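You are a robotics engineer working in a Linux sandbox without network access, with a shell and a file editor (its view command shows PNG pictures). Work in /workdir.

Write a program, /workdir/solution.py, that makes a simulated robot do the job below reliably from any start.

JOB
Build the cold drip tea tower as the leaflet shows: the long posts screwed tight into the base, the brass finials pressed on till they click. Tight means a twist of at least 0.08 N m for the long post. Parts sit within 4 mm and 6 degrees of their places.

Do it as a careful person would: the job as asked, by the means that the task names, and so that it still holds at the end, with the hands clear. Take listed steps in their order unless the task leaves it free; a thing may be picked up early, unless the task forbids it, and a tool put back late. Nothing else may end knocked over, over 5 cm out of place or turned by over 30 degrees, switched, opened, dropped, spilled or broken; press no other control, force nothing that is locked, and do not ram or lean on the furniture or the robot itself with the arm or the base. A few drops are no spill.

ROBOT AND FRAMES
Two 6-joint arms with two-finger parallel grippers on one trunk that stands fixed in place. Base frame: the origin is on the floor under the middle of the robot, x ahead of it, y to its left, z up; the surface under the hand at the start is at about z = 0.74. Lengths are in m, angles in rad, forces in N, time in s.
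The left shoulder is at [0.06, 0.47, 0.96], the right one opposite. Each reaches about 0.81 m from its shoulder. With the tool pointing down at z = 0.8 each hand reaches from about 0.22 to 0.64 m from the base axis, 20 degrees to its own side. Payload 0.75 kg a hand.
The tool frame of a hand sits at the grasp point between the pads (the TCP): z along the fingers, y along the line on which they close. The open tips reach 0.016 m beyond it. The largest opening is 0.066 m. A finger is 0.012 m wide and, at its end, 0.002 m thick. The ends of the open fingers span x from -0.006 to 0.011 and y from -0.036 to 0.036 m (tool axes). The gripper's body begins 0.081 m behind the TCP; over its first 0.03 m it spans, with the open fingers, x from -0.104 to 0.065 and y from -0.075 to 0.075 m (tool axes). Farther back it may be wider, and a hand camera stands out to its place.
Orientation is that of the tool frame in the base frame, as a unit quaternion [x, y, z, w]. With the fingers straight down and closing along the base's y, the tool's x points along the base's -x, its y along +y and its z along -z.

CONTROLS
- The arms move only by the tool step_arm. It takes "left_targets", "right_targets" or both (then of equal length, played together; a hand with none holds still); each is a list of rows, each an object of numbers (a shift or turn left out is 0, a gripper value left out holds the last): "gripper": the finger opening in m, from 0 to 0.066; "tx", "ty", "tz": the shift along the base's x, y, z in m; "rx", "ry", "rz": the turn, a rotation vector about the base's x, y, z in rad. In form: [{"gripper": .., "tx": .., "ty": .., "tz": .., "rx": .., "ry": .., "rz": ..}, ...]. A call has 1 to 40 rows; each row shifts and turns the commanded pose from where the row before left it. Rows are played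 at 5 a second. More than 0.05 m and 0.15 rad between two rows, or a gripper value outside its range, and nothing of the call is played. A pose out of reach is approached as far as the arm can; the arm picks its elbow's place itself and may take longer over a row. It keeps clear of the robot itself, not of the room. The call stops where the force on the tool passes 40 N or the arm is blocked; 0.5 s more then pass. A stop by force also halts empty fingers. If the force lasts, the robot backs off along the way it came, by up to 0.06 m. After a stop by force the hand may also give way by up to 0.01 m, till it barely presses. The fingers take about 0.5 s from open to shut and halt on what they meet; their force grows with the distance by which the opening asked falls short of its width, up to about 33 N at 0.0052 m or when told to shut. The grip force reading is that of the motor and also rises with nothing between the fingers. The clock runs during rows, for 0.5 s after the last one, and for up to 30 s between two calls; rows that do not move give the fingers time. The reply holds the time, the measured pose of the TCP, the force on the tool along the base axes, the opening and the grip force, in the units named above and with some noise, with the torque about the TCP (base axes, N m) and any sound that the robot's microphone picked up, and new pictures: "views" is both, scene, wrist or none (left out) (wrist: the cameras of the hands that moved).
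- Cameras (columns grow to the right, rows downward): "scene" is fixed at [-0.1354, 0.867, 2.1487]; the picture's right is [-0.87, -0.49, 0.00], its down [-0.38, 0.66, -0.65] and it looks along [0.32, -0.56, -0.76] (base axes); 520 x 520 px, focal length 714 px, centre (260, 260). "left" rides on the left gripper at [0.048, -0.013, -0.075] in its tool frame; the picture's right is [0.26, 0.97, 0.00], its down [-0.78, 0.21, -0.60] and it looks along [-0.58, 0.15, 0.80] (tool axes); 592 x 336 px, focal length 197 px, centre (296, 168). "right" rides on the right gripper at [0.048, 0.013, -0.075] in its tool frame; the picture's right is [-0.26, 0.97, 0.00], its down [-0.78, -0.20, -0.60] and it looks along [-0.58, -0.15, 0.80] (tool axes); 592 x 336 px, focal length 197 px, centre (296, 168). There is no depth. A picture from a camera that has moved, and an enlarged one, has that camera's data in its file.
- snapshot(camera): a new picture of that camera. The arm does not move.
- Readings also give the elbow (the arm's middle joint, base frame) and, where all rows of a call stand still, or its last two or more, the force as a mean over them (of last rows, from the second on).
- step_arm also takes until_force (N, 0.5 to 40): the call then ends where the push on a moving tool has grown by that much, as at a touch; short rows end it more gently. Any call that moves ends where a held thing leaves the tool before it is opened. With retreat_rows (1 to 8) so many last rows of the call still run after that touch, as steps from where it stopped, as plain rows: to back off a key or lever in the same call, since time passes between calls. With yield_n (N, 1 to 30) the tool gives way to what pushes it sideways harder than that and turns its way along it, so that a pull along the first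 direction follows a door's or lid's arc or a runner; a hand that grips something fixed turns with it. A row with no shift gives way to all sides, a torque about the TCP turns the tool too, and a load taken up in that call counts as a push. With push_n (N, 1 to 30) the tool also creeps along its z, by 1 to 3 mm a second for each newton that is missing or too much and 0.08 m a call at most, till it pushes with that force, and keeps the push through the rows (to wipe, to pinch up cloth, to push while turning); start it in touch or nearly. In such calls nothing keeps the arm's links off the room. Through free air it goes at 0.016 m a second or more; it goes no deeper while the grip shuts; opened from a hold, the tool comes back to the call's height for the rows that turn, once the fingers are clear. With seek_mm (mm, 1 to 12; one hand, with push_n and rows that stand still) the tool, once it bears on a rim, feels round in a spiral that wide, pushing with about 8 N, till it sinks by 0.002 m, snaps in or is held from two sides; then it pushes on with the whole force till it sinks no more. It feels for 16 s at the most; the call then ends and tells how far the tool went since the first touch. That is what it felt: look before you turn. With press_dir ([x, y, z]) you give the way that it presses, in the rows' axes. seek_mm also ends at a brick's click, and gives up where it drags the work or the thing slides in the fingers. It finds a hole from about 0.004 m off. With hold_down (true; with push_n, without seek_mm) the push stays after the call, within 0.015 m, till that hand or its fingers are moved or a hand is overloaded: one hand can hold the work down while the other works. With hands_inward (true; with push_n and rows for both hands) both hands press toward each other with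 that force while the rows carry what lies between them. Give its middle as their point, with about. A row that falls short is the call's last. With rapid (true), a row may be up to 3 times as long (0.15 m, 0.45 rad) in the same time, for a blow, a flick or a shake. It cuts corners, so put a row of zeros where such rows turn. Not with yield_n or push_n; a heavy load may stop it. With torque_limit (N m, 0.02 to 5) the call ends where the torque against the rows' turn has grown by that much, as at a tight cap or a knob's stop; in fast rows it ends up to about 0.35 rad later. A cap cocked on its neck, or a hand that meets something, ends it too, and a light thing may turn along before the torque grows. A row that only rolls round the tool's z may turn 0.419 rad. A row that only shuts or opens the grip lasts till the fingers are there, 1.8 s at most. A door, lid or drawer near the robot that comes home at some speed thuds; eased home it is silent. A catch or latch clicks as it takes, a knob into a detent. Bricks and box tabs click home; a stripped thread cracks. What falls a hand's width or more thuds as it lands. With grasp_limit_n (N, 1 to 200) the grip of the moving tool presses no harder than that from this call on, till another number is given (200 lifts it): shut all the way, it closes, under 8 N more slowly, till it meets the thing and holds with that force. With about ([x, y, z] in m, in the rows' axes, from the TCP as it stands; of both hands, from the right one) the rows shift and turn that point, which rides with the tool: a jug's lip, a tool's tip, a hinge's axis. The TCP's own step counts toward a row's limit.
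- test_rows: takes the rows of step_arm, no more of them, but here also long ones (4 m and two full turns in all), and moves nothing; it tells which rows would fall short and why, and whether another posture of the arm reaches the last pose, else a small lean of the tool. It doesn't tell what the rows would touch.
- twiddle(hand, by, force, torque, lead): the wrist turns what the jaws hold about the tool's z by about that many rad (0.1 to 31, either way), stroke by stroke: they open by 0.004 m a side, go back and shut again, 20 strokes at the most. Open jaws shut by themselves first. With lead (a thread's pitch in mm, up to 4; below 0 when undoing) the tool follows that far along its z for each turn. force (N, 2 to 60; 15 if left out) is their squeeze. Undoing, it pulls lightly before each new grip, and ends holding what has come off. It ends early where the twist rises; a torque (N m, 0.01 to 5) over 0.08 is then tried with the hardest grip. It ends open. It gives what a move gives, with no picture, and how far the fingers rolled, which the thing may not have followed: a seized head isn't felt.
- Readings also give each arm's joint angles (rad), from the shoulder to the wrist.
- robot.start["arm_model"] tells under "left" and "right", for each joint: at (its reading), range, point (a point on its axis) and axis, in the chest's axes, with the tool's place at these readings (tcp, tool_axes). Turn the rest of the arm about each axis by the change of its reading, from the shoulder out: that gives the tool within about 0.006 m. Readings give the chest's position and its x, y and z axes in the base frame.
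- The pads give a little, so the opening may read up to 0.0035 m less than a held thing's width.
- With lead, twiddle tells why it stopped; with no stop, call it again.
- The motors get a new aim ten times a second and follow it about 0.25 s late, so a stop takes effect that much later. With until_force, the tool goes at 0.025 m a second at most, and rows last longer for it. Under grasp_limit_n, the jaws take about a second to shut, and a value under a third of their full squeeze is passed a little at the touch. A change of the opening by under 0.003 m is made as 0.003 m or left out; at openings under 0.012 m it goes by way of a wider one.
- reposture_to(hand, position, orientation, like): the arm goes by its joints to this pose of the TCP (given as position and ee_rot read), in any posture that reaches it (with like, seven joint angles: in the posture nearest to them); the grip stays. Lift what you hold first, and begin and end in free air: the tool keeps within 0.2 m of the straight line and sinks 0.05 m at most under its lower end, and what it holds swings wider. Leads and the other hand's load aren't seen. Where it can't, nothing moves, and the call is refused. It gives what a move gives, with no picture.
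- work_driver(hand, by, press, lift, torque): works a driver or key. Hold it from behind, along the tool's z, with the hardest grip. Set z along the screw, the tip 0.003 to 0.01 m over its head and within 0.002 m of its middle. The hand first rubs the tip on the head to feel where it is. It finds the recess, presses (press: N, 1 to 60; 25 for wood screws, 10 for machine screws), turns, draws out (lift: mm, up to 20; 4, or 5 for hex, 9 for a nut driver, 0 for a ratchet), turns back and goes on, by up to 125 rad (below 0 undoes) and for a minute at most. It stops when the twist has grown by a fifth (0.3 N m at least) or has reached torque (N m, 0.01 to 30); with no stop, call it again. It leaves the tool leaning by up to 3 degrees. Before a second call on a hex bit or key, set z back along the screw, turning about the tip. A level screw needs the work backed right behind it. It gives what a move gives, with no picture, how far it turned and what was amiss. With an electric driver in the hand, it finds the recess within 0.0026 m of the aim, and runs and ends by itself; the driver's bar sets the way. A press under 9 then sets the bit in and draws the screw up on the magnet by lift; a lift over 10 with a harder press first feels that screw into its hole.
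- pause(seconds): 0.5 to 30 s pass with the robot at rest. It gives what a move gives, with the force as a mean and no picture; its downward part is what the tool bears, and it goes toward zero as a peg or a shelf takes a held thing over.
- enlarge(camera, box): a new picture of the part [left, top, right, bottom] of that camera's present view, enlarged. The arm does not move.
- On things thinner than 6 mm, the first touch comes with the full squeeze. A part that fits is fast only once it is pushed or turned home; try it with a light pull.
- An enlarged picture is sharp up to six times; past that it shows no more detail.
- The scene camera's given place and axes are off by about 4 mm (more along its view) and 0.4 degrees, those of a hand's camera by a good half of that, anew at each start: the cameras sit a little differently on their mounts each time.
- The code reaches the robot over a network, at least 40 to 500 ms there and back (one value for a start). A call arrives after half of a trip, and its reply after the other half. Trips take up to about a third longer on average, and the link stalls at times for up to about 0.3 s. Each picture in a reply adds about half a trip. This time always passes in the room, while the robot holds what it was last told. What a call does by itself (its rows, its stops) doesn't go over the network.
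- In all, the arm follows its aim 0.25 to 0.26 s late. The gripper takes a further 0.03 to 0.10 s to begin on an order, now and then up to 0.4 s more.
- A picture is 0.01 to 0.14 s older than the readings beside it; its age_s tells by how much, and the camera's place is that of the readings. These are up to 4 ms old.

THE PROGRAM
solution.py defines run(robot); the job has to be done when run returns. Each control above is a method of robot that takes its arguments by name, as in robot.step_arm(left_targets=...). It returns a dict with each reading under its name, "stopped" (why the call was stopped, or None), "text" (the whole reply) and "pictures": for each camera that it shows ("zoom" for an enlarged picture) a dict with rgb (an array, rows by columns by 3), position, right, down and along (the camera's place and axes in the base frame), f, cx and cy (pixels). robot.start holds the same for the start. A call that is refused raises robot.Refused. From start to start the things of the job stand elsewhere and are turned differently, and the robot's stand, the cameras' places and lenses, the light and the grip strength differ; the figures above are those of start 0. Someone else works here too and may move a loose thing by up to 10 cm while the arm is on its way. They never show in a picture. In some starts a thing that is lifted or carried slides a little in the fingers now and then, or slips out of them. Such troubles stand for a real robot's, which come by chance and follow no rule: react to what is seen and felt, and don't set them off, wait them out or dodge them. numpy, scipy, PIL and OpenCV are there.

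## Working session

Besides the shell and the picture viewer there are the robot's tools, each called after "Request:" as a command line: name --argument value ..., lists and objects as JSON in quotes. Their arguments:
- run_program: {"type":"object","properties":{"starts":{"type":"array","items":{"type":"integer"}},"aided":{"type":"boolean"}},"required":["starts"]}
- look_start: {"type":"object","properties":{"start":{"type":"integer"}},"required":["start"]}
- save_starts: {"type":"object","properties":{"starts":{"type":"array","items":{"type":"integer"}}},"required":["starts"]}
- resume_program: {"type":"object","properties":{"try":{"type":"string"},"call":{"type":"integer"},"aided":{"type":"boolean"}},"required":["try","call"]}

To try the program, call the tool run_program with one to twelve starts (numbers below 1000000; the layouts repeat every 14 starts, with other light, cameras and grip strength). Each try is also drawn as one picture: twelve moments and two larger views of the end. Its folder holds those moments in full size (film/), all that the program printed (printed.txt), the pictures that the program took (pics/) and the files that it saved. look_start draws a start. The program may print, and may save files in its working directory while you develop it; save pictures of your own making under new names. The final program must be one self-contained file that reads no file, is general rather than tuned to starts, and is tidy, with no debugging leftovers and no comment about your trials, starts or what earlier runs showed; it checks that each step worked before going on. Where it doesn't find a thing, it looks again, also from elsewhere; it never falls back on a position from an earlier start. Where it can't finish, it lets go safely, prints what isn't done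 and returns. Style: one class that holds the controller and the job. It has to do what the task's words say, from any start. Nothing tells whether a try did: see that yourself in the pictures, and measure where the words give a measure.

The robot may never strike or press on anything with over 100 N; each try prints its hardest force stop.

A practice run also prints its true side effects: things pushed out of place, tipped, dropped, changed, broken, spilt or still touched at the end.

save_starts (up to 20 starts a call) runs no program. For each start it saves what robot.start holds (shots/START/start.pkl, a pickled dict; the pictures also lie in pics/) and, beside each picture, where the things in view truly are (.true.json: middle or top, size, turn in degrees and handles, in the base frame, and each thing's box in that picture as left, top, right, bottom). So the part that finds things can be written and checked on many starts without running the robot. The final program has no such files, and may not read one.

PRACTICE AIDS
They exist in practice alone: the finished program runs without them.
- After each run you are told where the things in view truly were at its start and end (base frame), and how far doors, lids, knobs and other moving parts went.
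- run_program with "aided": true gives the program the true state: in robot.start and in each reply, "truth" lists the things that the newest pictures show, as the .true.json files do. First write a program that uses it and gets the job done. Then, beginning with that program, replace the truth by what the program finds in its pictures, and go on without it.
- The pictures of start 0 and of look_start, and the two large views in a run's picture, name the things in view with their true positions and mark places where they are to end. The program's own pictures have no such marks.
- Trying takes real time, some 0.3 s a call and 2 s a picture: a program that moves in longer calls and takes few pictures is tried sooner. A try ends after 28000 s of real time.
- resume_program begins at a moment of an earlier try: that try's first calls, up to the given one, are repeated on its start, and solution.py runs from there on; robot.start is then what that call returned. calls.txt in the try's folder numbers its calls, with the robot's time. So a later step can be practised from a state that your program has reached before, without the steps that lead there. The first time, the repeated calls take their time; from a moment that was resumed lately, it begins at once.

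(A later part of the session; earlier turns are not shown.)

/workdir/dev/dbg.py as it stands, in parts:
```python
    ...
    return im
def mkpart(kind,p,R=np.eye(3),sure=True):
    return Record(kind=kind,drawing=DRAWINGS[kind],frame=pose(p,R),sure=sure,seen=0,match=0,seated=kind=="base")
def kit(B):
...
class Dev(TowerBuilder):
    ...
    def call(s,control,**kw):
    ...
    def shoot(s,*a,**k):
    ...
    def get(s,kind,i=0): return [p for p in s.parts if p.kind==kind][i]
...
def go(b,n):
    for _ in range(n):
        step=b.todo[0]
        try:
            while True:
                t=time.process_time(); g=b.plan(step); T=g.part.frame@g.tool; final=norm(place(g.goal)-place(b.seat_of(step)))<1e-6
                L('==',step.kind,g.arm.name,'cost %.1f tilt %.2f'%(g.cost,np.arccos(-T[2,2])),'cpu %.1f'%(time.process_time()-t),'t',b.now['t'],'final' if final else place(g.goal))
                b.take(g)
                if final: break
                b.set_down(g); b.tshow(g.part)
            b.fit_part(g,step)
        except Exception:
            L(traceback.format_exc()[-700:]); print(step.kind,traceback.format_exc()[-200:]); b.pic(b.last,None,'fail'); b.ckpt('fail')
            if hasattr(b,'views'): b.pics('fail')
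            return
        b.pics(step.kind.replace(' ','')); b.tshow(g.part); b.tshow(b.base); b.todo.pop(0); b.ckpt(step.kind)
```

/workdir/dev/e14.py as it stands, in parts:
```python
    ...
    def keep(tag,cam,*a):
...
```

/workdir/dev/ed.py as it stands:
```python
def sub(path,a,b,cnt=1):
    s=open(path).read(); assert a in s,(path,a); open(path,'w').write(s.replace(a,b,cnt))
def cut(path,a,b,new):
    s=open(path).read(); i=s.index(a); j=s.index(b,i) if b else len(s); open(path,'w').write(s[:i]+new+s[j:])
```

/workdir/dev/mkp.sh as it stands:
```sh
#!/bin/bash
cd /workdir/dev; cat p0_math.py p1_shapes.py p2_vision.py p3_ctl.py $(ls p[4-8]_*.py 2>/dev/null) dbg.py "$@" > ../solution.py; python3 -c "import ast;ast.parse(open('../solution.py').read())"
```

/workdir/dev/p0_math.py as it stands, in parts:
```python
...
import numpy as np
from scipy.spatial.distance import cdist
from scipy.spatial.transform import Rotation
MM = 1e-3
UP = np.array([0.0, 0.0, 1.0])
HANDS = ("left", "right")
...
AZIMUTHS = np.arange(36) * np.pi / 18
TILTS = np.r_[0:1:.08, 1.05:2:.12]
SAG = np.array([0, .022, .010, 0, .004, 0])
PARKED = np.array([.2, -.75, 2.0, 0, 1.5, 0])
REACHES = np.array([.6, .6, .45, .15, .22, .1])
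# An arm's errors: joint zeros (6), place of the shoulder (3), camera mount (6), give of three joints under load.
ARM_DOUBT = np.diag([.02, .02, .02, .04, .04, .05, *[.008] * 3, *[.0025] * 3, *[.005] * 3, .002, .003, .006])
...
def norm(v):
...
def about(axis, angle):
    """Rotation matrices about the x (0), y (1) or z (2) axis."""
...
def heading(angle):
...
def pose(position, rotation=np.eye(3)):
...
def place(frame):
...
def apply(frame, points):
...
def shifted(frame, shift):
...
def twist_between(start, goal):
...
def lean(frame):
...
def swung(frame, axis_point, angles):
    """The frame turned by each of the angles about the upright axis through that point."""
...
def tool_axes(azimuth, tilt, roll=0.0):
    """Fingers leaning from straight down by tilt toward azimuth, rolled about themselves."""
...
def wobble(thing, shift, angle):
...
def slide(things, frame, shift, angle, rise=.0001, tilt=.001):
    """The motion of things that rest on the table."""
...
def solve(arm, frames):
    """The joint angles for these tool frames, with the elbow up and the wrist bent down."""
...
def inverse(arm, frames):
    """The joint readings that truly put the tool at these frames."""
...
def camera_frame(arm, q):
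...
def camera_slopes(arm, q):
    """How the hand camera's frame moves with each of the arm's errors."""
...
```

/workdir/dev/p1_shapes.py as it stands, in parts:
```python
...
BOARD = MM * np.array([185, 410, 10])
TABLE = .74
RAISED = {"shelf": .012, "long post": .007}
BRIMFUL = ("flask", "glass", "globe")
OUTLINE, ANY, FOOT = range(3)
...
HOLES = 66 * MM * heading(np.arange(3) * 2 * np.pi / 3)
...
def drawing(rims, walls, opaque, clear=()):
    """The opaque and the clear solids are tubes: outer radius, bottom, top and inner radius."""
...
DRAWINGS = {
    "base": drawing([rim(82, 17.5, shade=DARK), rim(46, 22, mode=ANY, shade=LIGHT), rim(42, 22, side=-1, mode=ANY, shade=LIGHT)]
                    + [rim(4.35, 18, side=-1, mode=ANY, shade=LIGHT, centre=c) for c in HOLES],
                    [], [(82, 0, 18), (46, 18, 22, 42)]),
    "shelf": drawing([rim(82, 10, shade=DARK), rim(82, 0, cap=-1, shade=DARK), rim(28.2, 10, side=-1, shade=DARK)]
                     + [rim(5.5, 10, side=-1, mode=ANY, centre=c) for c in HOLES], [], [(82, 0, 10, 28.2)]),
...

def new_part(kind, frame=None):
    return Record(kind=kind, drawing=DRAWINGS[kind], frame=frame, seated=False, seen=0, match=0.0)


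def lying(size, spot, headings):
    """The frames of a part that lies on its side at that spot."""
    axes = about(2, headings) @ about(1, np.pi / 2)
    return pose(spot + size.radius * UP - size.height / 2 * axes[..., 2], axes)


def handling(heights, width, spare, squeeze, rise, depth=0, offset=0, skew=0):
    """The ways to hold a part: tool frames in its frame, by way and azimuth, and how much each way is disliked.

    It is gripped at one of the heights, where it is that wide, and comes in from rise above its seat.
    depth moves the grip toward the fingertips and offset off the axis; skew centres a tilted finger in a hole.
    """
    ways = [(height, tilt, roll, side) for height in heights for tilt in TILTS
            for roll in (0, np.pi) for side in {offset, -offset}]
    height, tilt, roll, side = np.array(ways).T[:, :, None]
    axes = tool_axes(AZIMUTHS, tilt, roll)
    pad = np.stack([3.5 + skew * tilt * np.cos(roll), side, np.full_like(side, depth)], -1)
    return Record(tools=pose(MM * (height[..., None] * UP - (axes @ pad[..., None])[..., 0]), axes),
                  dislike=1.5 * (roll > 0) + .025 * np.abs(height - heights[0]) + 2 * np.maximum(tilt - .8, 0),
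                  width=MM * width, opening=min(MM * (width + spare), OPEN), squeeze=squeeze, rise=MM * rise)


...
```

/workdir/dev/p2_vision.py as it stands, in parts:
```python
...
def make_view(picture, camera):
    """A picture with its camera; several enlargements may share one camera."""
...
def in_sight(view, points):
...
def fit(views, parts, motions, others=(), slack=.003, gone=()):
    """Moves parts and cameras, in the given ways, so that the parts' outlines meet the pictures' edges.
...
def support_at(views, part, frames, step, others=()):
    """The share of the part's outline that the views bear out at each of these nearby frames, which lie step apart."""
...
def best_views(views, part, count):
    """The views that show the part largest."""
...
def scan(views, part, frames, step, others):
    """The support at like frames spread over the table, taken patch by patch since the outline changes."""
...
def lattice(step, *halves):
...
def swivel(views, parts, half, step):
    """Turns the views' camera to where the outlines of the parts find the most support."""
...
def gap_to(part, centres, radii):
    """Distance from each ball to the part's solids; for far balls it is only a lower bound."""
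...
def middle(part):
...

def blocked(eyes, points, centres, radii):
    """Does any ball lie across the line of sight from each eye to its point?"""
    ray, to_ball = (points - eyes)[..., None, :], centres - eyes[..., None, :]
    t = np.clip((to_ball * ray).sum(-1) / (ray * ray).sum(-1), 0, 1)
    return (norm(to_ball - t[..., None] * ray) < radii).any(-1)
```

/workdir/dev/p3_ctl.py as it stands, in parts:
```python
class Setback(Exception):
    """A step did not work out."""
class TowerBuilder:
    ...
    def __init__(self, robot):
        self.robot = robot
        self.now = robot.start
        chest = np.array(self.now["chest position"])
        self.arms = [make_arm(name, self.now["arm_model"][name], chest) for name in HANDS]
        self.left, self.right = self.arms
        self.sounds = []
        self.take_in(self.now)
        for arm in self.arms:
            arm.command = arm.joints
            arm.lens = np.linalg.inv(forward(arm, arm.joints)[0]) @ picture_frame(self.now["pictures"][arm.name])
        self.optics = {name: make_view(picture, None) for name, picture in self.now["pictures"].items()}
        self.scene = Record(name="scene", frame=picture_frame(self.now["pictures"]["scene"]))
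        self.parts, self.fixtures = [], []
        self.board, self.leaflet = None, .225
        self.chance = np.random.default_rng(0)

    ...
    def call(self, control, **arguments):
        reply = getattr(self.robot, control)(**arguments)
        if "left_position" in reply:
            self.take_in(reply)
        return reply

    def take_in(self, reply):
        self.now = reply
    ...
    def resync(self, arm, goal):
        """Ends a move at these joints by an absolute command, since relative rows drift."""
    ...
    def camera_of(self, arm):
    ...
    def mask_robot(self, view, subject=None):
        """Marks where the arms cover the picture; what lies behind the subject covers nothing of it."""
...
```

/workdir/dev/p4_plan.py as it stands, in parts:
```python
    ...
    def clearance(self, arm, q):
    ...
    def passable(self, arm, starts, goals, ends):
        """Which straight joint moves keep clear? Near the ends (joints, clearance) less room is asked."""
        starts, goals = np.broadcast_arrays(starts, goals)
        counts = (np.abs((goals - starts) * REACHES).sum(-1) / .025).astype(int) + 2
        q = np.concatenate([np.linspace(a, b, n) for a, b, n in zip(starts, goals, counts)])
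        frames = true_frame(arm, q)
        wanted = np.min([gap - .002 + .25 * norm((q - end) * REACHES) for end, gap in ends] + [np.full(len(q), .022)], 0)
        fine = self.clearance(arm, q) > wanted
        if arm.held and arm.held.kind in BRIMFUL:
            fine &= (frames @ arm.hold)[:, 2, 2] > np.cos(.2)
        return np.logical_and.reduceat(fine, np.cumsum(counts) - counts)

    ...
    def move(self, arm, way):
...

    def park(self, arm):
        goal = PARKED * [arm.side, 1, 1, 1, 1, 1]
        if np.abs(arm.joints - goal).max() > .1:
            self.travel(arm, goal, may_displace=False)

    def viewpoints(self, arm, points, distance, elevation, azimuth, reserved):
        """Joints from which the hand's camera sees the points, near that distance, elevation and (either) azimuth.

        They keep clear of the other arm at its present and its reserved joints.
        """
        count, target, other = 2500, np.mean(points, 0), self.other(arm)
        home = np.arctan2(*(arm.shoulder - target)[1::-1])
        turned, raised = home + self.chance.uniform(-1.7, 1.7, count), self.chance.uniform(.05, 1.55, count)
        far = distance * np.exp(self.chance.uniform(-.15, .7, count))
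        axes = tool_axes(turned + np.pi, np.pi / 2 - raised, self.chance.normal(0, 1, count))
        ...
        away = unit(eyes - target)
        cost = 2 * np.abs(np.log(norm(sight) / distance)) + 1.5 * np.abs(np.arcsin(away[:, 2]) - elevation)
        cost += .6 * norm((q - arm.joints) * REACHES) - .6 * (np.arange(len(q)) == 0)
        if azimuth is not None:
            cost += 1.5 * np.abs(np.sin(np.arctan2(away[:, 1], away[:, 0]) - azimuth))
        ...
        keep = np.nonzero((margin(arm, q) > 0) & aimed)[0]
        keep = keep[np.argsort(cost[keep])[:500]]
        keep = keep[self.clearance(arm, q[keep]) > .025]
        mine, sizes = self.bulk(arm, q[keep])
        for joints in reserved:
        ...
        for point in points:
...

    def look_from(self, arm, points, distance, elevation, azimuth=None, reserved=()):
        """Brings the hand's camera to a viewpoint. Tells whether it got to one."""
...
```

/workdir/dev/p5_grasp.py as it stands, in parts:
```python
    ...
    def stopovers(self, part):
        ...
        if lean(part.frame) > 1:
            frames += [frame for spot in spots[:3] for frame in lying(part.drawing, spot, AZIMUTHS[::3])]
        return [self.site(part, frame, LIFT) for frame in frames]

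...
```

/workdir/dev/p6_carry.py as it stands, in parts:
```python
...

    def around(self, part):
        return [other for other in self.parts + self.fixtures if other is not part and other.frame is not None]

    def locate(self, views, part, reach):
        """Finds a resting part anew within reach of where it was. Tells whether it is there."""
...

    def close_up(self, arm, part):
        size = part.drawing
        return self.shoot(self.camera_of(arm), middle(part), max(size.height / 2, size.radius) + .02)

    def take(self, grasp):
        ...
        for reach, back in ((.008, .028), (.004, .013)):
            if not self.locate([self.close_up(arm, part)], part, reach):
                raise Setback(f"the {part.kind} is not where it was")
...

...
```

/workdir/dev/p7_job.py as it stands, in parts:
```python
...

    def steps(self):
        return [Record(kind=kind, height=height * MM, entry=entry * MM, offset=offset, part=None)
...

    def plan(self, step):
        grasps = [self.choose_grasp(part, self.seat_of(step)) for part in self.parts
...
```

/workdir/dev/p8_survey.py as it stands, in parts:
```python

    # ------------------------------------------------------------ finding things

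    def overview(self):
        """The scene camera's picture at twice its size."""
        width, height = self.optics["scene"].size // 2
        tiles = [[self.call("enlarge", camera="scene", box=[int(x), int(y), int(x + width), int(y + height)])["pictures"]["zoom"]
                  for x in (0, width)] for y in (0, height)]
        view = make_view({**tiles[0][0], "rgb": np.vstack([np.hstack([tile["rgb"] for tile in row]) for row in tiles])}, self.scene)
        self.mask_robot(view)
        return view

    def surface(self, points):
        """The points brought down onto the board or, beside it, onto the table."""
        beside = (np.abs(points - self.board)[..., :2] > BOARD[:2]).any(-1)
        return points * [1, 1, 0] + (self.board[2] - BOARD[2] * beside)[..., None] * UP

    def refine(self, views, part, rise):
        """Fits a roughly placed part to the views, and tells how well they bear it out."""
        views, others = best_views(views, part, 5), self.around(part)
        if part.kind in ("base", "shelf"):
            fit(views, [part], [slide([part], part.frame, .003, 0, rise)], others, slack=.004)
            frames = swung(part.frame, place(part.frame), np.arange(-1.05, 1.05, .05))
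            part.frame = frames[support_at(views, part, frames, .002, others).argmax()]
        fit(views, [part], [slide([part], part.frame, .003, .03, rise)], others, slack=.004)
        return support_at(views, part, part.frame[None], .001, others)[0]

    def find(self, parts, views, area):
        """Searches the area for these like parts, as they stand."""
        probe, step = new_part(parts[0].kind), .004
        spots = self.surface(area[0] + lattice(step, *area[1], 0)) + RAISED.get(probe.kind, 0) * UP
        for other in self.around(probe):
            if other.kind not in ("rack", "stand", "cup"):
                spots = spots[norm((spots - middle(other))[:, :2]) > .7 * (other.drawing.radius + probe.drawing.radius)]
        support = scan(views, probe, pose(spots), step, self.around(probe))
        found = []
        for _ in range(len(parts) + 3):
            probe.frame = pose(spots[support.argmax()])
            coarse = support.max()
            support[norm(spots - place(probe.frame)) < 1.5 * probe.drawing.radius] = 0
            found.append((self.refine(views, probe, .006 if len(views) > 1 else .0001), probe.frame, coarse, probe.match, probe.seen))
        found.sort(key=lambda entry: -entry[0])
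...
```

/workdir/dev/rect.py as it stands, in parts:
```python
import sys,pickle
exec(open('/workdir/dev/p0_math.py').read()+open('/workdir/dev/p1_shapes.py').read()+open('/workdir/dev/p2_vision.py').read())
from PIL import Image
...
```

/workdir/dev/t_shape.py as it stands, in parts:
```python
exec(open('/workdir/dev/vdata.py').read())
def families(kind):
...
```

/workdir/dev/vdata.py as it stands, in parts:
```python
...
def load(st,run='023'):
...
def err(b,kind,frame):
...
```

```bash
cd /workdir/dev; mkdir -p old/v3; cp p*.py dbg.py old/v3/; python3 - <<'E'
from ed import *
# ---- constants and shapes
sub('p0_math.py','REACHES = np.array','''ASIDE = np.array([1.5, -.75, 2.0, 0, 1.5, 0])
# Stations of the calibration tour: reach, height and turn of the arm off the base, and the hand's tilt, swing and roll.
TOUR = [(.53, 1.03, 0, .7, 0, 2.3), (.42, 1.03, .1, .15, 0, 0), (.53, 1.03, .25, .7, .2, -2.3), (.5, 1.0, -.1, .5, .6, .8),
        (.5, 1.0, -.1, .5, -.6, -.8), (.45, 1.0, 0, .45, 0, 0), (.5, 1.05, .55, .7, 0, 2.3), (.33, 1.05, .55, .15, 0, 0)]
REACHES = np.array''')
sub('p0_math.py','TILTS = np.r_[0:1:.08, 1.05:2:.12]','TILTS = np.r_[0:1:.08, 1.05:2.5:.12]')
sub('p0_math.py','from scipy.spatial.distance','from scipy.optimize import linear_sum_assignment\nfrom scipy.spatial.distance')
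cut('p1_shapes.py','def new_part(','def handling(','''def new_part(kind, frame=None):
    return Record(kind=kind, drawing=DRAWINGS[kind], frame=frame, lost=frame is None, seated=False, seen=0, match=0.0)


def resting(size, spots, tilt=0.0, azimuth=0.0):
    """The frames of a part whose middle is over the spots as it rests there, tilted toward that azimuth."""
    axes = about(2, azimuth) @ about(1, tilt)
    radius, low, high = size.solids.T[:3]
    depth = np.max(radius * np.sin(tilt) - (np.array([low, high]) - size.height / 2) * np.cos(tilt))
    return pose(spots + depth * UP - size.height / 2 * axes[..., 2], axes)


''')
sub('p1_shapes.py','BRIMFUL = ("flask", "glass", "globe")','GLASSWARE = ("flask", "glass", "globe")\nKIT = {"base": 1, "shelf": 2, "short post": 3, "long post": 3, "cup": 1, "glass": 1, "globe": 1, "flask": 1, "lid": 1, "finial": 3}')
sub('p5_grasp.py','lying(part.drawing, spot, AZIMUTHS[::3])','resting(part.drawing, spot, np.pi / 2, AZIMUTHS[::3])')
sub('p4_plan.py','''        if arm.held and arm.held.kind in BRIMFUL:
            fine &= (frames @ arm.hold)[:, 2, 2] > np.cos(.2)''','''        if arm.held and arm.held.kind in GLASSWARE:
            fine &= (frames @ arm.hold)[:, 2, 2] > np.cos(lean(arm.held.frame) + .25)''')
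sub('p6_carry.py','BRIMFUL','GLASSWARE')
sub('p4_plan.py','''    def park(self, arm):
        goal = PARKED * [arm.side, 1, 1, 1, 1, 1]''','''    def park(self, arm, posture=PARKED):
        goal = posture * [arm.side, 1, 1, 1, 1, 1]''')
sub('p3_ctl.py','''        reply = getattr(self.robot, control)(**arguments)
''','''        try:
            reply = getattr(self.robot, control)(**arguments)
        except self.robot.Refused as refusal:
            raise Setback(f"{control} was refused: {refusal}") from refusal
        self.clicks += "click" in str(reply.get("text", "")).lower()
''')
sub('p3_ctl.py','        self.sounds = []\n','        self.clicks = 0\n')
sub('p3_ctl.py','''        self.parts, self.fixtures = [], []
        self.board, self.leaflet = None, .225
''','''        self.parts = [new_part(kind) for kind, count in KIT.items() for _ in range(count)]
        self.base, self.fixtures = self.parts[0], []
        self.base.seated, self.home = True, None
        self.board, self.leaflet = np.array([.47, 0, TABLE + BOARD[2]]), .225
        self.steps = [Record(kind=kind, height=height * MM, entry=entry * MM, offset=offset, part=None, done=False)
                      for kind, height, entry, on_post in LEAFLET for offset in (HOLES if on_post else [np.zeros(3)])]
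''')
open('p8_survey.py','w').write('''
    # ------------------------------------------------------------ finding things

    def overview(self):
        """The scene camera's picture at twice its size."""
        width, height = self.optics["scene"].size // 2
        tiles = [[self.call("enlarge", camera="scene", box=[int(x), int(y), int(x + width), int(y + height)])["pictures"]["zoom"]
                  for x in (0, width)] for y in (0, height)]
        view = make_view({**tiles[0][0], "rgb": np.vstack([np.hstack([tile["rgb"] for tile in row]) for row in tiles])}, self.scene)
        self.mask_robot(view)
        return view

    def around(self, part):
        return [other for other in self.parts + self.fixtures if other is not part and other.frame is not None]

    def surface(self, points):
        """The points brought down onto the board or, beside it, onto the table."""
        beside = (np.abs(points - self.board)[..., :2] > BOARD[:2]).any(-1)
        return points * [1, 1, 0] + (self.board[2] - BOARD[2] * beside)[..., None] * UP

    def refine(self, views, part, tilt):
        """Fits a roughly placed part, which may tilt that far, to the views. Tells how well they bear it out."""
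        views, others = best_views(views, part, 5), self.around(part)
        ways = Record(frame=pose(landmark(part)), rise=.006 if len(views) > 1 else .0001)
        if part.kind in ("base", "shelf"):
            fit(views, [part], [slide([part], ways.frame, .003, 0, ways.rise)], others, slack=.004)
            frames = swung(part.frame, place(part.frame), np.arange(-1.05, 1.05, .05))
            part.frame = frames[support_at(views, part, frames, .002, others).argmax()]
        for slack in (.006, .003) if tilt else (.004,):
            fit(views, [part], [slide([part], ways.frame, .003, .03 + tilt, ways.rise, tilt)], others, slack)
        return trust(part)

    def tumble(self, views, part):
        """Tries the part in every direction near its place, and leaves it where the views bear it out best."""
        views, others, size = best_views(views, part, 4), self.around(part), part.drawing
        centre, trials = landmark(part), []
        for tilt in np.linspace(0, np.pi, 11):
            for azimuth in np.linspace(0, 2 * np.pi, int(18 * np.sin(tilt)) + 1, endpoint=False):
                part.frame = resting(size, self.surface(centre), tilt, azimuth)
                part.frame = shifted(part.frame, (centre - landmark(part)) * [1, 1, 0])
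                frames = shifted(part.frame, lattice(.003, .012, .012, .003))
                support = support_at(views, part, frames, .003, others)
                trials.append((support.max(), frames[support.argmax()]))
        return [frame for _, frame in sorted(trials, key=lambda trial: -trial[0])[:4]]

    def candidates(self, probe, views, half, tilts, count):
        """The likeliest frames of a part like the probe, which rests with one of these tilts that near the board's middle."""
        step, size, others = .004, probe.drawing, [other for other in self.around(probe) if not other.lost]
        spots = self.surface(self.board + lattice(step, *half, 0))
        for other in others:
            if other.drawing.rims.size and other.kind != "cup":
                spots = spots[gap_to(other, spots + size.radius * UP, .5 * min(size.radius, size.height)) > 0]
        trials = [resting(size, spots + (0 if tilt else RAISED.get(probe.kind, 0)) * UP, tilt, azimuth) for tilt in tilts
                  for azimuth in (np.arange(0, 2 * np.pi, 4 * step / size.height) if tilt else [0])]
        support = np.array([scan(views, probe, frames, step, others) for frames in trials])
        for _ in range(count):
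            trial, spot = np.unravel_index(support.argmax(), support.shape)
            support[:, norm(spots - spots[spot]) < 1.5 * size.radius] = 0
            yield trials[trial][spot]

    def find(self, kind, views, half=BOARD[:2] + .07, tilts=(0,), thorough=False):
        """Searches the views for the lost parts of that kind; a thorough search tries them in every direction."""
        lost = [part for part in self.parts if part.kind == kind and part.lost]
        probe, found = new_part(kind), []
        for frame in self.candidates(probe, views, half, tilts, len(lost) + 3) if lost else ():
            probe.frame = frame
            trials = [(frame, .1)] + [(frame, 0)] * (lean(frame) < .01)
            if thorough:
                trials += [(turned, .1) for turned in self.tumble(views, probe)]
            for probe.frame, tilt in trials:
                merit = self.refine(views, probe, tilt)
                if merit > .8 * FOUND[kind in GLASSWARE]:
                    found.append((merit - tilt, probe.frame))
        for merit, probe.frame in sorted(found, key=lambda entry: -entry[0]):
            others = [other for other in self.parts if not other.lost and other.kind != "cup"]
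            if lost and merit > FOUND[kind in GLASSWARE] and not any(overlap(probe, other) for other in others):
                part = lost.pop()
                part.frame, part.lost = probe.frame, False

    def search(self, views):
        """Looks over the table from more and more places, till no part is lost."""
        spots = list(self.board + lattice(.2, 0, .4, 0)[:, None] + [[-.1, 0, 0], [.12, 0, 0]])
        spots = list(np.reshape(spots, (-1, 3)))
        for looks in range(len(spots) + 1):
            for kind in KIT:
                if len(views) > 1:
                    self.find(kind, views)
                if looks in (3, len(spots) + looks) and kind != "cup":
                    self.find(kind, views, thorough=True)
                    self.find(kind, views, tilts=(np.pi / 2,), thorough=True)
            lost = [part for part in self.parts if part.lost]
            if not lost or not spots:
                break
            spot = spots.pop(int(np.argmin([self.promise(spot, lost, views) for spot in spots])))
            for arm in sorted(self.arms, key=lambda arm: norm(arm.shoulder - spot))[:1 + (abs(spot[1]) < .2)]:
                if not arm.held and self.look_from(arm, spot, .28, 1.15, reserved=[self.other(arm).joints], room=.05):
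                    views.append(self.shoot(self.camera_of(arm)))
        self.leaflet = max([self.leaflet] + [middle(part)[0] + part.drawing.radius - self.board[0]
                                             for part in self.parts if not part.lost])

    def promise(self, spot, lost, views):
        """Low for a spot near where a lost part was last, or one that no view shows from near."""
        places = [middle(part) for part in lost if part.frame is not None]
        if places:
            return norm(np.array(places) - spot).min()
        return sum(in_sight(view, spot) / norm(place(view.camera.frame) - spot) ** 2 for view in views)

    # ------------------------------------------------------------ calibrating

    def calibrate(self, views, parts, motions, slack, afresh=False):
        """Sharpens the arms' error models by fitting the parts' outlines to these views, or makes them afresh."""
        cameras = [view.camera for view in views if view.camera is not self.scene]
        arms = [arm for arm in self.arms if any(camera.arm is arm for camera in cameras)]
        doubts = [ARM_DOUBT if afresh else arm.doubt for arm in arms]
        errors = [[(camera, camera_slopes(arm, camera.joints) @ doubt) for camera in cameras if camera.arm is arm]
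                  for arm, doubt in zip(arms, doubts)]
        for camera in cameras:
            camera.frame = camera_frame(camera.arm, camera.joints)
        gone = np.ravel([afresh * arm.errors / np.diag(ARM_DOUBT) for arm in arms])
        motions = errors + motions + [wobble(camera, .0005, .0015) for camera in cameras]
        amounts, covariance = fit(views, parts, motions, self.parts, slack, gone)
        for k, (arm, doubt) in enumerate(zip(arms, doubts)):
            own = slice(k * len(ARM_DOUBT), (k + 1) * len(ARM_DOUBT))
            arm.errors, arm.doubt = arm.errors + doubt @ amounts[own], doubt @ np.linalg.cholesky(covariance[own, own])
        self.take_in(self.now)

    def adjust(self, views, slack):
        """Fits the arms, the scene camera and all found parts to each other."""
        parts = [part for part in self.parts if not part.lost]
        motions = [wobble(self.scene, .006, .008), slide(parts, self.base.frame, .01, .01, 0, 0)]
        motions += [slide([part], part.frame, .005, .03, .0002 if part is self.base else .002) for part in parts]
        self.calibrate(views, parts, motions, slack, afresh=True)
        self.board = place(self.base.frame) * [1, 1, 0] + self.board * UP

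    def sight(self, view):
        """Takes one picture of a hand's camera into its arm's error model, if it shows the found parts."""
        camera, arm, parts = view.camera, view.camera.arm, [part for part in self.parts if not part.lost]
        before = arm.errors, arm.doubt
        guess = camera.frame = camera_frame(arm, camera.joints)
        slopes = camera_slopes(arm, camera.joints) @ arm.doubt
        half = np.clip(2.5 * norm(slopes[3:]).max(), .03, .14)
        swivel([view], parts, half, half / 7)
        spread = slopes @ slopes.T + np.diag(np.repeat([.004, .01], 3)) ** 2
        arm.errors = arm.errors + arm.doubt @ slopes.T @ np.linalg.solve(spread, twist_between(guess, camera.frame))
        self.calibrate([view], parts, [wobble(camera, .001, .003)], .012)
        seen = sum(part.seen for part in parts)
        if seen > 60 and sum(part.seen * part.match for part in parts) > .5 * seen:
            return True
        arm.errors, arm.doubt = before
        return False

    def tour(self, arm):
        """Takes pictures of the board from high postures that bring out the arm's errors."""
        toward, views = np.arctan2(*(self.board - arm.shoulder)[1::-1]), []
        for reach, height, off, tilt, swing, roll in TOUR:
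            azimuth = toward + arm.side * off
            spot = arm.shoulder * [1, 1, 0] + reach * heading(azimuth) + height * UP
            self.move(arm, [inverse(arm, pose(spot, tool_axes(azimuth + swing, tilt, roll)))])
            views.append(self.shoot(self.camera_of(arm)))
        self.move(arm, [PARKED * [arm.side, 1, 1, 1, 1, 1]])
        return views

    def prepare(self):
        """Finds the base, calibrates the arms and the cameras, and finds all parts."""
        for arm in self.arms:
            self.resync(arm, arm.joints)
        for posture in (ASIDE, PARKED, ASIDE):
            for arm in self.arms:
                self.move(arm, np.array([PARKED, posture]) * [arm.side, 1, 1, 1, 1, 1])
            overview = self.overview()
            self.find("base", [overview], half=(.2, .4))
            if not self.base.lost:
                break
        else:
            raise Setback("the base is not to be seen")
        self.board = place(self.base.frame) * [1, 1, 0] + self.board * UP
        self.find("shelf", [overview])
        self.register([overview] + [view for arm in self.arms for view in self.tour(arm)])

    def register(self, pictures):
        views = pictures[:1]
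        for _ in range(2):
            views += [view for view in pictures if not any(view is known for known in views) and self.sight(view)]
            self.adjust(views, .008)
        if min(sum(view.camera.name == name for view in views) for name in HANDS) < 4:
            raise Setback("the hands' cameras do not make out the base")
        for part in self.parts[:3]:
            if not part.lost:
                self.refine(views, part, 0)
        for kind in ("shelf", "short post", "long post"):
            self.find(kind, views)
        self.adjust(views, .004)
        for view in pictures[1:]:
            if not any(view is known for known in views):
                view.camera.frame = camera_frame(view.camera.arm, view.camera.joints)
        self.home = self.base.frame
        posts = [place(part.frame) for part in self.parts if part.kind == "long post" and not part.lost]
        self.fixtures = [new_part("rack", pose(self.surface(a + t * (b - a))))
                         for a in posts for b in posts if norm(a - b) < .08 for t in (-.25, .25)]
        self.search(pictures)
''')
sub('p6_carry.py','''    def around(self, part):
        return [other for other in self.parts + self.fixtures if other is not part and other.frame is not None]

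''','')
sub('p2_vision.py','def blocked(eyes','''def landmark(part):
    """The point round which the part's drawn edges lie."""
    return place(part.frame) + part.frame[:3, 2] * part.drawing.rims[:, 2].mean()


def trust(part):
    """How well the last fit bore the part out."""
    return part.match * part.seen / (part.seen + 20)


def overlap(part, other):
    balls = part.drawing.balls
    return gap_to(other, apply(part.frame, balls[:, :3]), balls[:, 3]).min() < -.008


def blocked(eyes''')
sub('p1_shapes.py','KIT = {','# The share of its outline that has to show for an opaque part, and for glassware, to count as found.\nFOUND = (.6, .45)\nKIT = {')
sub('p4_plan.py','def viewpoints(self, arm, points, distance, elevation, azimuth, reserved):','def viewpoints(self, arm, points, distance, elevation, azimuth, reserved, room):')
sub('p4_plan.py','keep = keep[self.clearance(arm, q[keep]) > .025]\n        mine','keep = keep[self.clearance(arm, q[keep]) > room]\n        mine')
sub('p4_plan.py','azimuth=None, reserved=()):','azimuth=None, reserved=(), room=.025):')
sub('p4_plan.py','distance, elevation, azimuth, reserved):\n            if (q','distance, elevation, azimuth, reserved, room):\n            if (q')
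cut('p7_job.py','    def steps(self):','    def plan(','')
sub('dbg.py','''def mkpart(kind,p,R=np.eye(3),sure=True):
    return Record(kind=kind,drawing=DRAWINGS[kind],frame=pose(p,R),sure=sure,seen=0,match=0,seated=kind=="base")''','''def mkpart(kind,p,R=np.eye(3),sure=True):
    x=new_part(kind,pose(p,R)); x.seated=kind=="base"; return x''')
E
cat > t_find.py <<'E'
exec(open('/workdir/dev/vdata.py').read())
for st in sys.argv[1:]:
    b,scene,views=load(st); t=time.process_time(); print('start',st)
    b.find('base',[scene],half=(.2,.4))
    if b.base.lost: print('no base'); continue
    b.board=place(b.base.frame)*[1,1,0]+.75*UP; b.find('shelf',[scene])
    extra=[v for v in views if v.tag!='cal']
    def look_from(arm,spot,*a,**k): print('    look',arm.name,spot*1e3,[p.kind for p in b.parts if p.lost]); return False
    b.look_from=look_from
    b.register([scene]+[v for v in views if v.tag=='cal'])
    print('  ',' '.join('%s:%s'%(p.kind,'LOST' if p.lost else '%.0f/%.0f'%(norm(err(b,p.kind,p.frame)),np.degrees(lean(p.frame)))) for p in b.parts if p.kind!='cup' or p.lost))
    print('  cpu %.1f'%(time.process_time()-t))
E
export OMP_NUM_THREADS=1;  (python3 t_find.py 14 16 27 > /tmp/o1 2>&1 & sleep 3; python3 t_find.py 18 19 22 > /tmp/o2 2>&1; wait); cat /tmp/o1 /tmp/o2
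```

```text
start 14
Traceback (most recent call last):
  File "/workdir/dev/t_find.py", line 4, in <module>
    b.find('base',[scene],half=(.2,.4))
    ~~~~~~^^^^^^^^^^^^^^^^^^^^^^^^^^^^^
  File "<string>", line 1468, in find
TypeError: can't multiply sequence by non-int of type 'numpy.bool'
start 18
Traceback (most recent call last):
  File "/workdir/dev/t_find.py", line 4, in <module>
    b.find('base',[scene],half=(.2,.4))
    ~~~~~~^^^^^^^^^^^^^^^^^^^^^^^^^^^^^
  File "<string>", line 1468, in find
TypeError: can't multiply sequence by non-int of type 'numpy.bool'
```

```bash
cd /workdir/dev; python3 - <<'E'
from ed import *
sub('p8_survey.py','''            trials = [(frame, .1)] + [(frame, 0)] * (lean(frame) < .01)
''','''            trials = [(frame, tilt) for tilt in ((.1,) if lean(frame) else (0, .1)) if len(views) > 1 or not tilt]
''')
E
export OMP_NUM_THREADS=1;  (python3 t_find.py 14 16 27 > /tmp/o1 2>&1 & sleep 3; python3 t_find.py 18 19 22 > /tmp/o2 2>&1; wait); cat /tmp/o1 /tmp/o2
```

```text
start 14
    look right [ 333.6 -488.3  750. ] ['cup']
    look left [333.6 311.7 750. ] ['cup']
    look right [ 333.6 -288.3  750. ] ['cup']
    look left [553.6 311.7 750. ] ['cup']
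    look right [ 553.6 -488.3  750. ] ['cup']
    look left [333.6 111.7 750. ] ['cup']
    look right [333.6 111.7 750. ] ['cup']
    look right [ 553.6 -288.3  750. ] ['cup']
    look left [553.6 111.7 750. ] ['cup']
    look right [553.6 111.7 750. ] ['cup']
    look right [333.6 -88.3 750. ] ['cup']
    look left [333.6 -88.3 750. ] ['cup']
    look right [553.6 -88.3 750. ] ['cup']
    look left [553.6 -88.3 750. ] ['cup']
   base:2/0 shelf:2/0 shelf:3/0 short post:2/0 short post:2/0 short post:2/0 long post:2/0 long post:2/0 long post:2/0 cup:LOST glass:1/0 globe:2/0 flask:2/0 lid:3/0 finial:3/0 finial:2/0 finial:3/0
  cpu 41.0
start 16
    look left [383.4 408.7 750. ] ['globe']
    look right [ 383.4 -391.3  750. ] ['globe']
    look right [ 603.4 -391.3  750. ] ['globe']
    look left [603.4 408.7 750. ] ['globe']
    look left [383.4 208.7 750. ] ['globe']
    look right [ 383.4 -191.3  750. ] ['globe']
    look left [ 383.4 -191.3  750. ] ['globe']
    look left [603.4 208.7 750. ] ['globe']
    look right [ 603.4 -191.3  750. ] ['globe']
    look left [ 603.4 -191.3  750. ] ['globe']
    look left [603.4   8.7 750. ] ['globe']
    look right [603.4   8.7 750. ] ['globe']
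    look left [383.4   8.7 750. ] ['globe']
    look right [383.4   8.7 750. ] ['globe']
   base:2/0 shelf:2/0 shelf:1/0 short post:3/0 short post:3/0 short post:3/0 long post:3/0 long post:3/0 long post:3/0 glass:4/0 globe:LOST flask:3/0 lid:2/0 finial:2/0 finial:2/0 finial:2/0
  cpu 162.6
start 27
no base
start 18
    look right [ 380.6 -490.3  750. ] ['finial']
    look left [380.6 309.7 750. ] ['finial']
    look right [ 380.6 -290.3  750. ] ['finial']
   base:4/0 shelf:4/0 shelf:4/0 short post:4/0 short post:4/0 short post:5/0 long post:4/0 long post:4/0 long post:4/0 glass:5/0 globe:4/0 flask:5/0 lid:4/0 finial:7/174 finial:4/0 finial:5/0
  cpu 35.5
start 19
   base:1/0 shelf:1/0 shelf:1/0 short post:1/0 short post:1/0 short post:1/0 long post:1/0 long post:1/0 long post:1/0 glass:1/0 globe:1/0 flask:1/0 lid:1/0 finial:1/0 finial:1/0 finial:1/0
  cpu 20.1
start 22
    look left [381.7 459.9 750. ] ['cup']
    look right [ 381.7 -340.1  750. ] ['cup']
    look left [381.7 259.9 750. ] ['cup']
    look left [601.7 459.9 750. ] ['cup']
    look right [ 601.7 -340.1  750. ] ['cup']
    look left [601.7 259.9 750. ] ['cup']
    look right [ 381.7 -140.1  750. ] ['cup']
    look left [ 381.7 -140.1  750. ] ['cup']
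    look right [ 601.7 -140.1  750. ] ['cup']
    look left [ 601.7 -140.1  750. ] ['cup']
    look left [601.7  59.9 750. ] ['cup']
    look right [601.7  59.9 750. ] ['cup']
    look left [381.7  59.9 750. ] ['cup']
    look right [381.7  59.9 750. ] ['cup']
   base:3/0 shelf:3/0 shelf:3/0 short post:4/0 short post:4/0 short post:4/0 long post:3/0 long post:4/0 long post:4/0 cup:LOST glass:4/0 globe:4/0 flask:3/0 lid:3/0 finial:3/0 finial:3/0 finial:3/0
  cpu 37.3
```

```bash
cd /workdir/dev; python3 - <<'E'
from ed import *
cut('p8_survey.py','    def refine(','    def promise(','''    def refine(self, views, part, tilt):
        """Fits a roughly placed part, which may tilt that far, to the views. Tells how well they bear it out."""
        views, others = best_views(views, part, 5), self.around(part)
        pivot, rise = pose(landmark(part)), .006 if len(views) > 1 else .0001
        if part.kind in ("base", "shelf"):
            fit(views, [part], [slide([part], pivot, .003, 0, rise)], others, slack=.004)
            frames = swung(part.frame, place(part.frame), np.arange(-1.05, 1.05, .05))
            part.frame = frames[support_at(views, part, frames, .002, others).argmax()]
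        for slack in (.006, .003) if tilt else (.004,):
            fit(views, [part], [slide([part], pivot, .003, .03 + tilt, rise, tilt)], others, slack)
        return trust(part)

    def settle_on(self, views, part, frames):
        """Refines the part from each of these frames and keeps the best, rather upright than tilted. Returns its merit."""
        trials = [(frame, 0) for frame in frames if not lean(frame)] + [(frame, .1) for frame in frames if len(views) > 1]
        results = []
        for part.frame, tilt in trials:
            merit = self.refine(views, part, tilt) - .8 * tilt
            clashes = any(overlap(part, other) for other in self.parts if not other.lost and other is not part)
            results.append((merit - clashes, part.frame))
        merit, part.frame = max(results, key=lambda result: result[0])
        return merit

    def tumble(self, views, part):
        """The frames, of all directions near the part's place, that the views bear out best."""
        views, others, size = best_views(views, part, 4), self.around(part), part.drawing
        centre, trials = landmark(part), []
        for tilt in np.linspace(0, np.pi, 11):
            for azimuth in np.linspace(0, 2 * np.pi, int(18 * np.sin(tilt)) + 1, endpoint=False):
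                part.frame = resting(size, self.surface(centre), tilt, azimuth)
                part.frame = shifted(part.frame, (centre - landmark(part)) * [1, 1, 0])
                frames = shifted(part.frame, lattice(.003, .012, .012, .003))
                support = support_at(views, part, frames, .003, others)
                trials.append((support.max() + (not tilt), frames[support.argmax()]))
        return [frame for _, frame in sorted(trials, key=lambda trial: -trial[0])[:7]]

    def candidates(self, kind, views, half, tilt, count):
        """The likeliest places of such a part, resting with that tilt, that near the board's middle."""
        probe, step = new_part(kind), .004
        size, others = probe.drawing, [other for other in self.around(probe) if not other.lost]
        spots = self.surface(self.board + lattice(step, *half, 0))
        for other in self.parts:
            if not other.lost:
                spots = spots[gap_to(other, spots + size.radius * UP, .5 * min(size.radius, size.height)) > 0]
        trials = [resting(size, spots + (0 if tilt else RAISED.get(kind, 0)) * UP, tilt, azimuth)
                  for azimuth in (np.arange(0, 2 * np.pi, 4 * step / size.height) if tilt else [0])]
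        support, found = np.array([scan(views, probe, frames, step, others) for frames in trials]), []
        for _ in range(count):
            trial, spot = np.unravel_index(support.argmax(), support.shape)
            support[:, norm(spots - spots[spot]) < 1.5 * size.radius] = 0
            found.append(new_part(kind, trials[trial][spot]))
        return found

    def lost(self, kind=None):
        return [part for part in self.parts if part.lost and kind in (None, part.kind)]

    def accept(self, views, probe, frames):
        """Takes the probe's place for a lost part of its kind, if the views bear it out."""
        if self.lost(probe.kind) and self.settle_on(views, probe, frames) > FOUND[probe.kind in GLASSWARE]:
            part = min(self.lost(probe.kind), key=lambda part: 1 if part.frame is None else norm(middle(part) - middle(probe)))
            part.frame, part.lost = probe.frame, False

    def find(self, kind, views, half=FIELD):
        """Searches the views for the lost parts of that kind, as they usually stand."""
        if self.lost(kind):
            probes = self.candidates(kind, views, half, 0, len(self.lost(kind)) + 3)
            for probe in sorted(probes, key=lambda probe: -self.settle_on(views, Record(**vars(probe)), [probe.frame])):
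                self.accept(views, probe, [probe.frame])

    def find_fallen(self, kind, views):
        """Searches the views for lost parts that lie in any way, and takes a close look at what may be one."""
        probes = [probe for tilt in (0, np.pi / 2) for probe in self.candidates(kind, views, FIELD, tilt, 4)]
        merits = [self.settle_on(views, probe, [probe.frame] + self.tumble(views, probe)) for probe in probes]
        seen = []
        for k in np.argsort(merits)[::-1]:
            probe = probes[k]
            if self.lost(kind) and merits[k] > .3 and len(seen) < 3 and all(norm(middle(probe) - spot) > .02 for spot in seen):
                seen.append(middle(probe))
                close = self.inspect(probe)
                self.accept(close, probe, [probe.frame] + self.tumble(close, probe))

    def inspect(self, part):
        """Close views of the part from several sides."""
        arm = min((arm for arm in self.arms if not arm.held), key=lambda arm: norm(arm.shoulder - middle(part)))
        views = [self.close_up(self.scene, part)]
        for elevation, azimuth in ((1.2, None), (.6, 0), (.6, np.pi / 2)):
            if self.look_from(arm, middle(part), .2, elevation, azimuth, [self.other(arm).joints], room=.04):
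                views.append(self.close_up(self.camera_of(arm), part))
        return views

    def search(self, views):
        """Looks over the table from more and more places, till no part is lost."""
        spots = [self.board + [x, y, 0] for x in (-.1, .12) for y in (-.38, -.19, 0, .19, .38)]
        while True:
            for kind in KIT:
                if len(views) > 1:
                    self.find(kind, views)
                if len(spots) in (0, 6) and self.lost(kind):
                    self.find_fallen(kind, views)
            if not self.lost() or not spots:
                break
            spot = spots.pop(int(np.argmin([self.promise(spot, views) for spot in spots])))
            for arm in sorted(self.arms, key=lambda arm: norm(arm.shoulder - spot))[:1 + (abs(spot[1]) < .2)]:
                if not arm.held and self.look_from(arm, spot, .28, 1.15, None, [self.other(arm).joints], room=.05):
                    views.append(self.shoot(self.camera_of(arm)))
        self.leaflet = max([self.leaflet] + [middle(part)[0] + part.drawing.radius - self.board[0]
                                             for part in self.parts if not part.lost])

''')
sub('p8_survey.py','''    def promise(self, spot, lost, views):''','''    def promise(self, spot, views):''')
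sub('p8_survey.py','for part in lost if part.frame is not None]','for part in self.lost() if part.frame is not None]')
sub('p8_survey.py','''        self.search(pictures)
''','''        cups = self.candidates("cup", views, BOARD[:2], 0, 3)
        self.fixtures += [cup for cup in cups if self.refine(views, cup, 0) > .35]
        self.search(pictures)
''')
sub('p1_shapes.py','"cup": 1, ','')
sub('p1_shapes.py','TABLE = .74','FIELD = BOARD[:2] + .07\nTABLE = .74')
sub('p6_carry.py','''    def close_up(self, arm, part):
        size = part.drawing
        return self.shoot(self.camera_of(arm), middle(part)''','''    def close_up(self, camera, part):
        size = part.drawing
        return self.shoot(camera, middle(part)''')
sub('p6_carry.py','self.close_up(arm, part)','self.close_up(self.camera_of(arm), part)')
sub('t_find.py','''    b.register(''','''    b.inspect=lambda p: print('    inspect',p.kind,middle(p)*1e3) or [scene]+views
    b.register(''')
sub('t_find.py',"    print('  cpu","    print('  cups',[(place(c.frame)-b.board)*1e3 for c in b.fixtures if c.kind=='cup'],[trust(c) for c in b.fixtures if c.kind=='cup'],len(b.fixtures))\n    print('  cpu")
E
export OMP_NUM_THREADS=1;  (python3 t_find.py 14 22 > /tmp/o1 2>&1 & sleep 3; python3 t_find.py 18 19 > /tmp/o2 2>&1; wait); cat /tmp/o1 /tmp/o2
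```

```text
start 14
   base:2/0 shelf:3/0 shelf:2/0 short post:2/0 short post:2/0 short post:2/0 long post:2/0 long post:2/0 long post:2/0 glass:2/0 globe:2/0 flask:2/0 lid:3/0 finial:3/0 finial:2/0 finial:3/0
  cups [array([-102.5, -174.6,   -2.8]), array([ -83.6, -355.6,   -3.8])] [np.float64(0.4879310344827586), np.float64(0.49712643678160917)] 16
  cpu 24.4
start 22
   base:3/0 shelf:3/0 shelf:3/0 short post:4/0 short post:4/0 short post:4/0 long post:4/0 long post:4/0 long post:3/0 glass:4/0 globe:4/0 flask:3/0 lid:3/0 finial:3/0 finial:3/0 finial:3/0
  cups [array([ -85.4, -350.1,    1.9])] [np.float64(0.5928381962864723)] 15
  cpu 22.5
start 18
    look right [ 380.6 -470.3  750. ] ['finial']
    look left [380.6 289.7 750. ] ['finial']
    look right [ 380.6 -280.3  750. ] ['finial']
    look right [ 600.6 -470.3  750. ] ['finial']
    inspect finial [ 651.5 -339.9  761.4]
    inspect finial [568.7 213.6 762.9]
    inspect finial [ 613.2 -251.6  762.9]
    look left [600.6 289.7 750. ] ['finial']
    look left [600.6  99.7 750. ] ['finial']
    look right [600.6  99.7 750. ] ['finial']
    look right [600.6 -90.3 750. ] ['finial']
    look left [600.6 -90.3 750. ] ['finial']
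    look left [380.6  99.7 750. ] ['finial']
    look right [380.6  99.7 750. ] ['finial']
    look right [380.6 -90.3 750. ] ['finial']
    look left [380.6 -90.3 750. ] ['finial']
    look right [ 600.6 -280.3  750. ] ['finial']
    inspect finial [ 651.5 -339.9  761.4]
    inspect finial [568.7 213.6 762.9]
    inspect finial [ 613.2 -251.6  762.9]
   base:4/0 shelf:4/0 shelf:4/0 short post:5/0 short post:4/0 short post:4/0 long post:4/0 long post:4/0 long post:4/0 glass:5/0 globe:4/0 flask:5/0 lid:4/0 finial:5/0 finial:4/0 finial:LOST
  cups [array([ -85.2, -349.2,    1.8]), array([ -41.9, -267.6,   -2.9])] [np.float64(0.6335616438356164), np.float64(0.3702290076335878)] 16
  cpu 113.6
start 19
   base:1/0 shelf:1/0 shelf:1/0 short post:1/0 short post:1/0 short post:1/0 long post:1/0 long post:1/0 long post:1/0 glass:1/0 globe:1/0 flask:1/0 lid:1/0 finial:1/0 finial:1/0 finial:1/0
  cups [array([ -84.5, -350. ,    1.1]), array([-5.6, -0.1, -1.9]), array([  29.2, -375.1,   -0.9])] [np.float64(0.5692995529061103), np.float64(0.35678391959798994), np.float64(0.36827195467422097)] 17
  cpu 21.2
```

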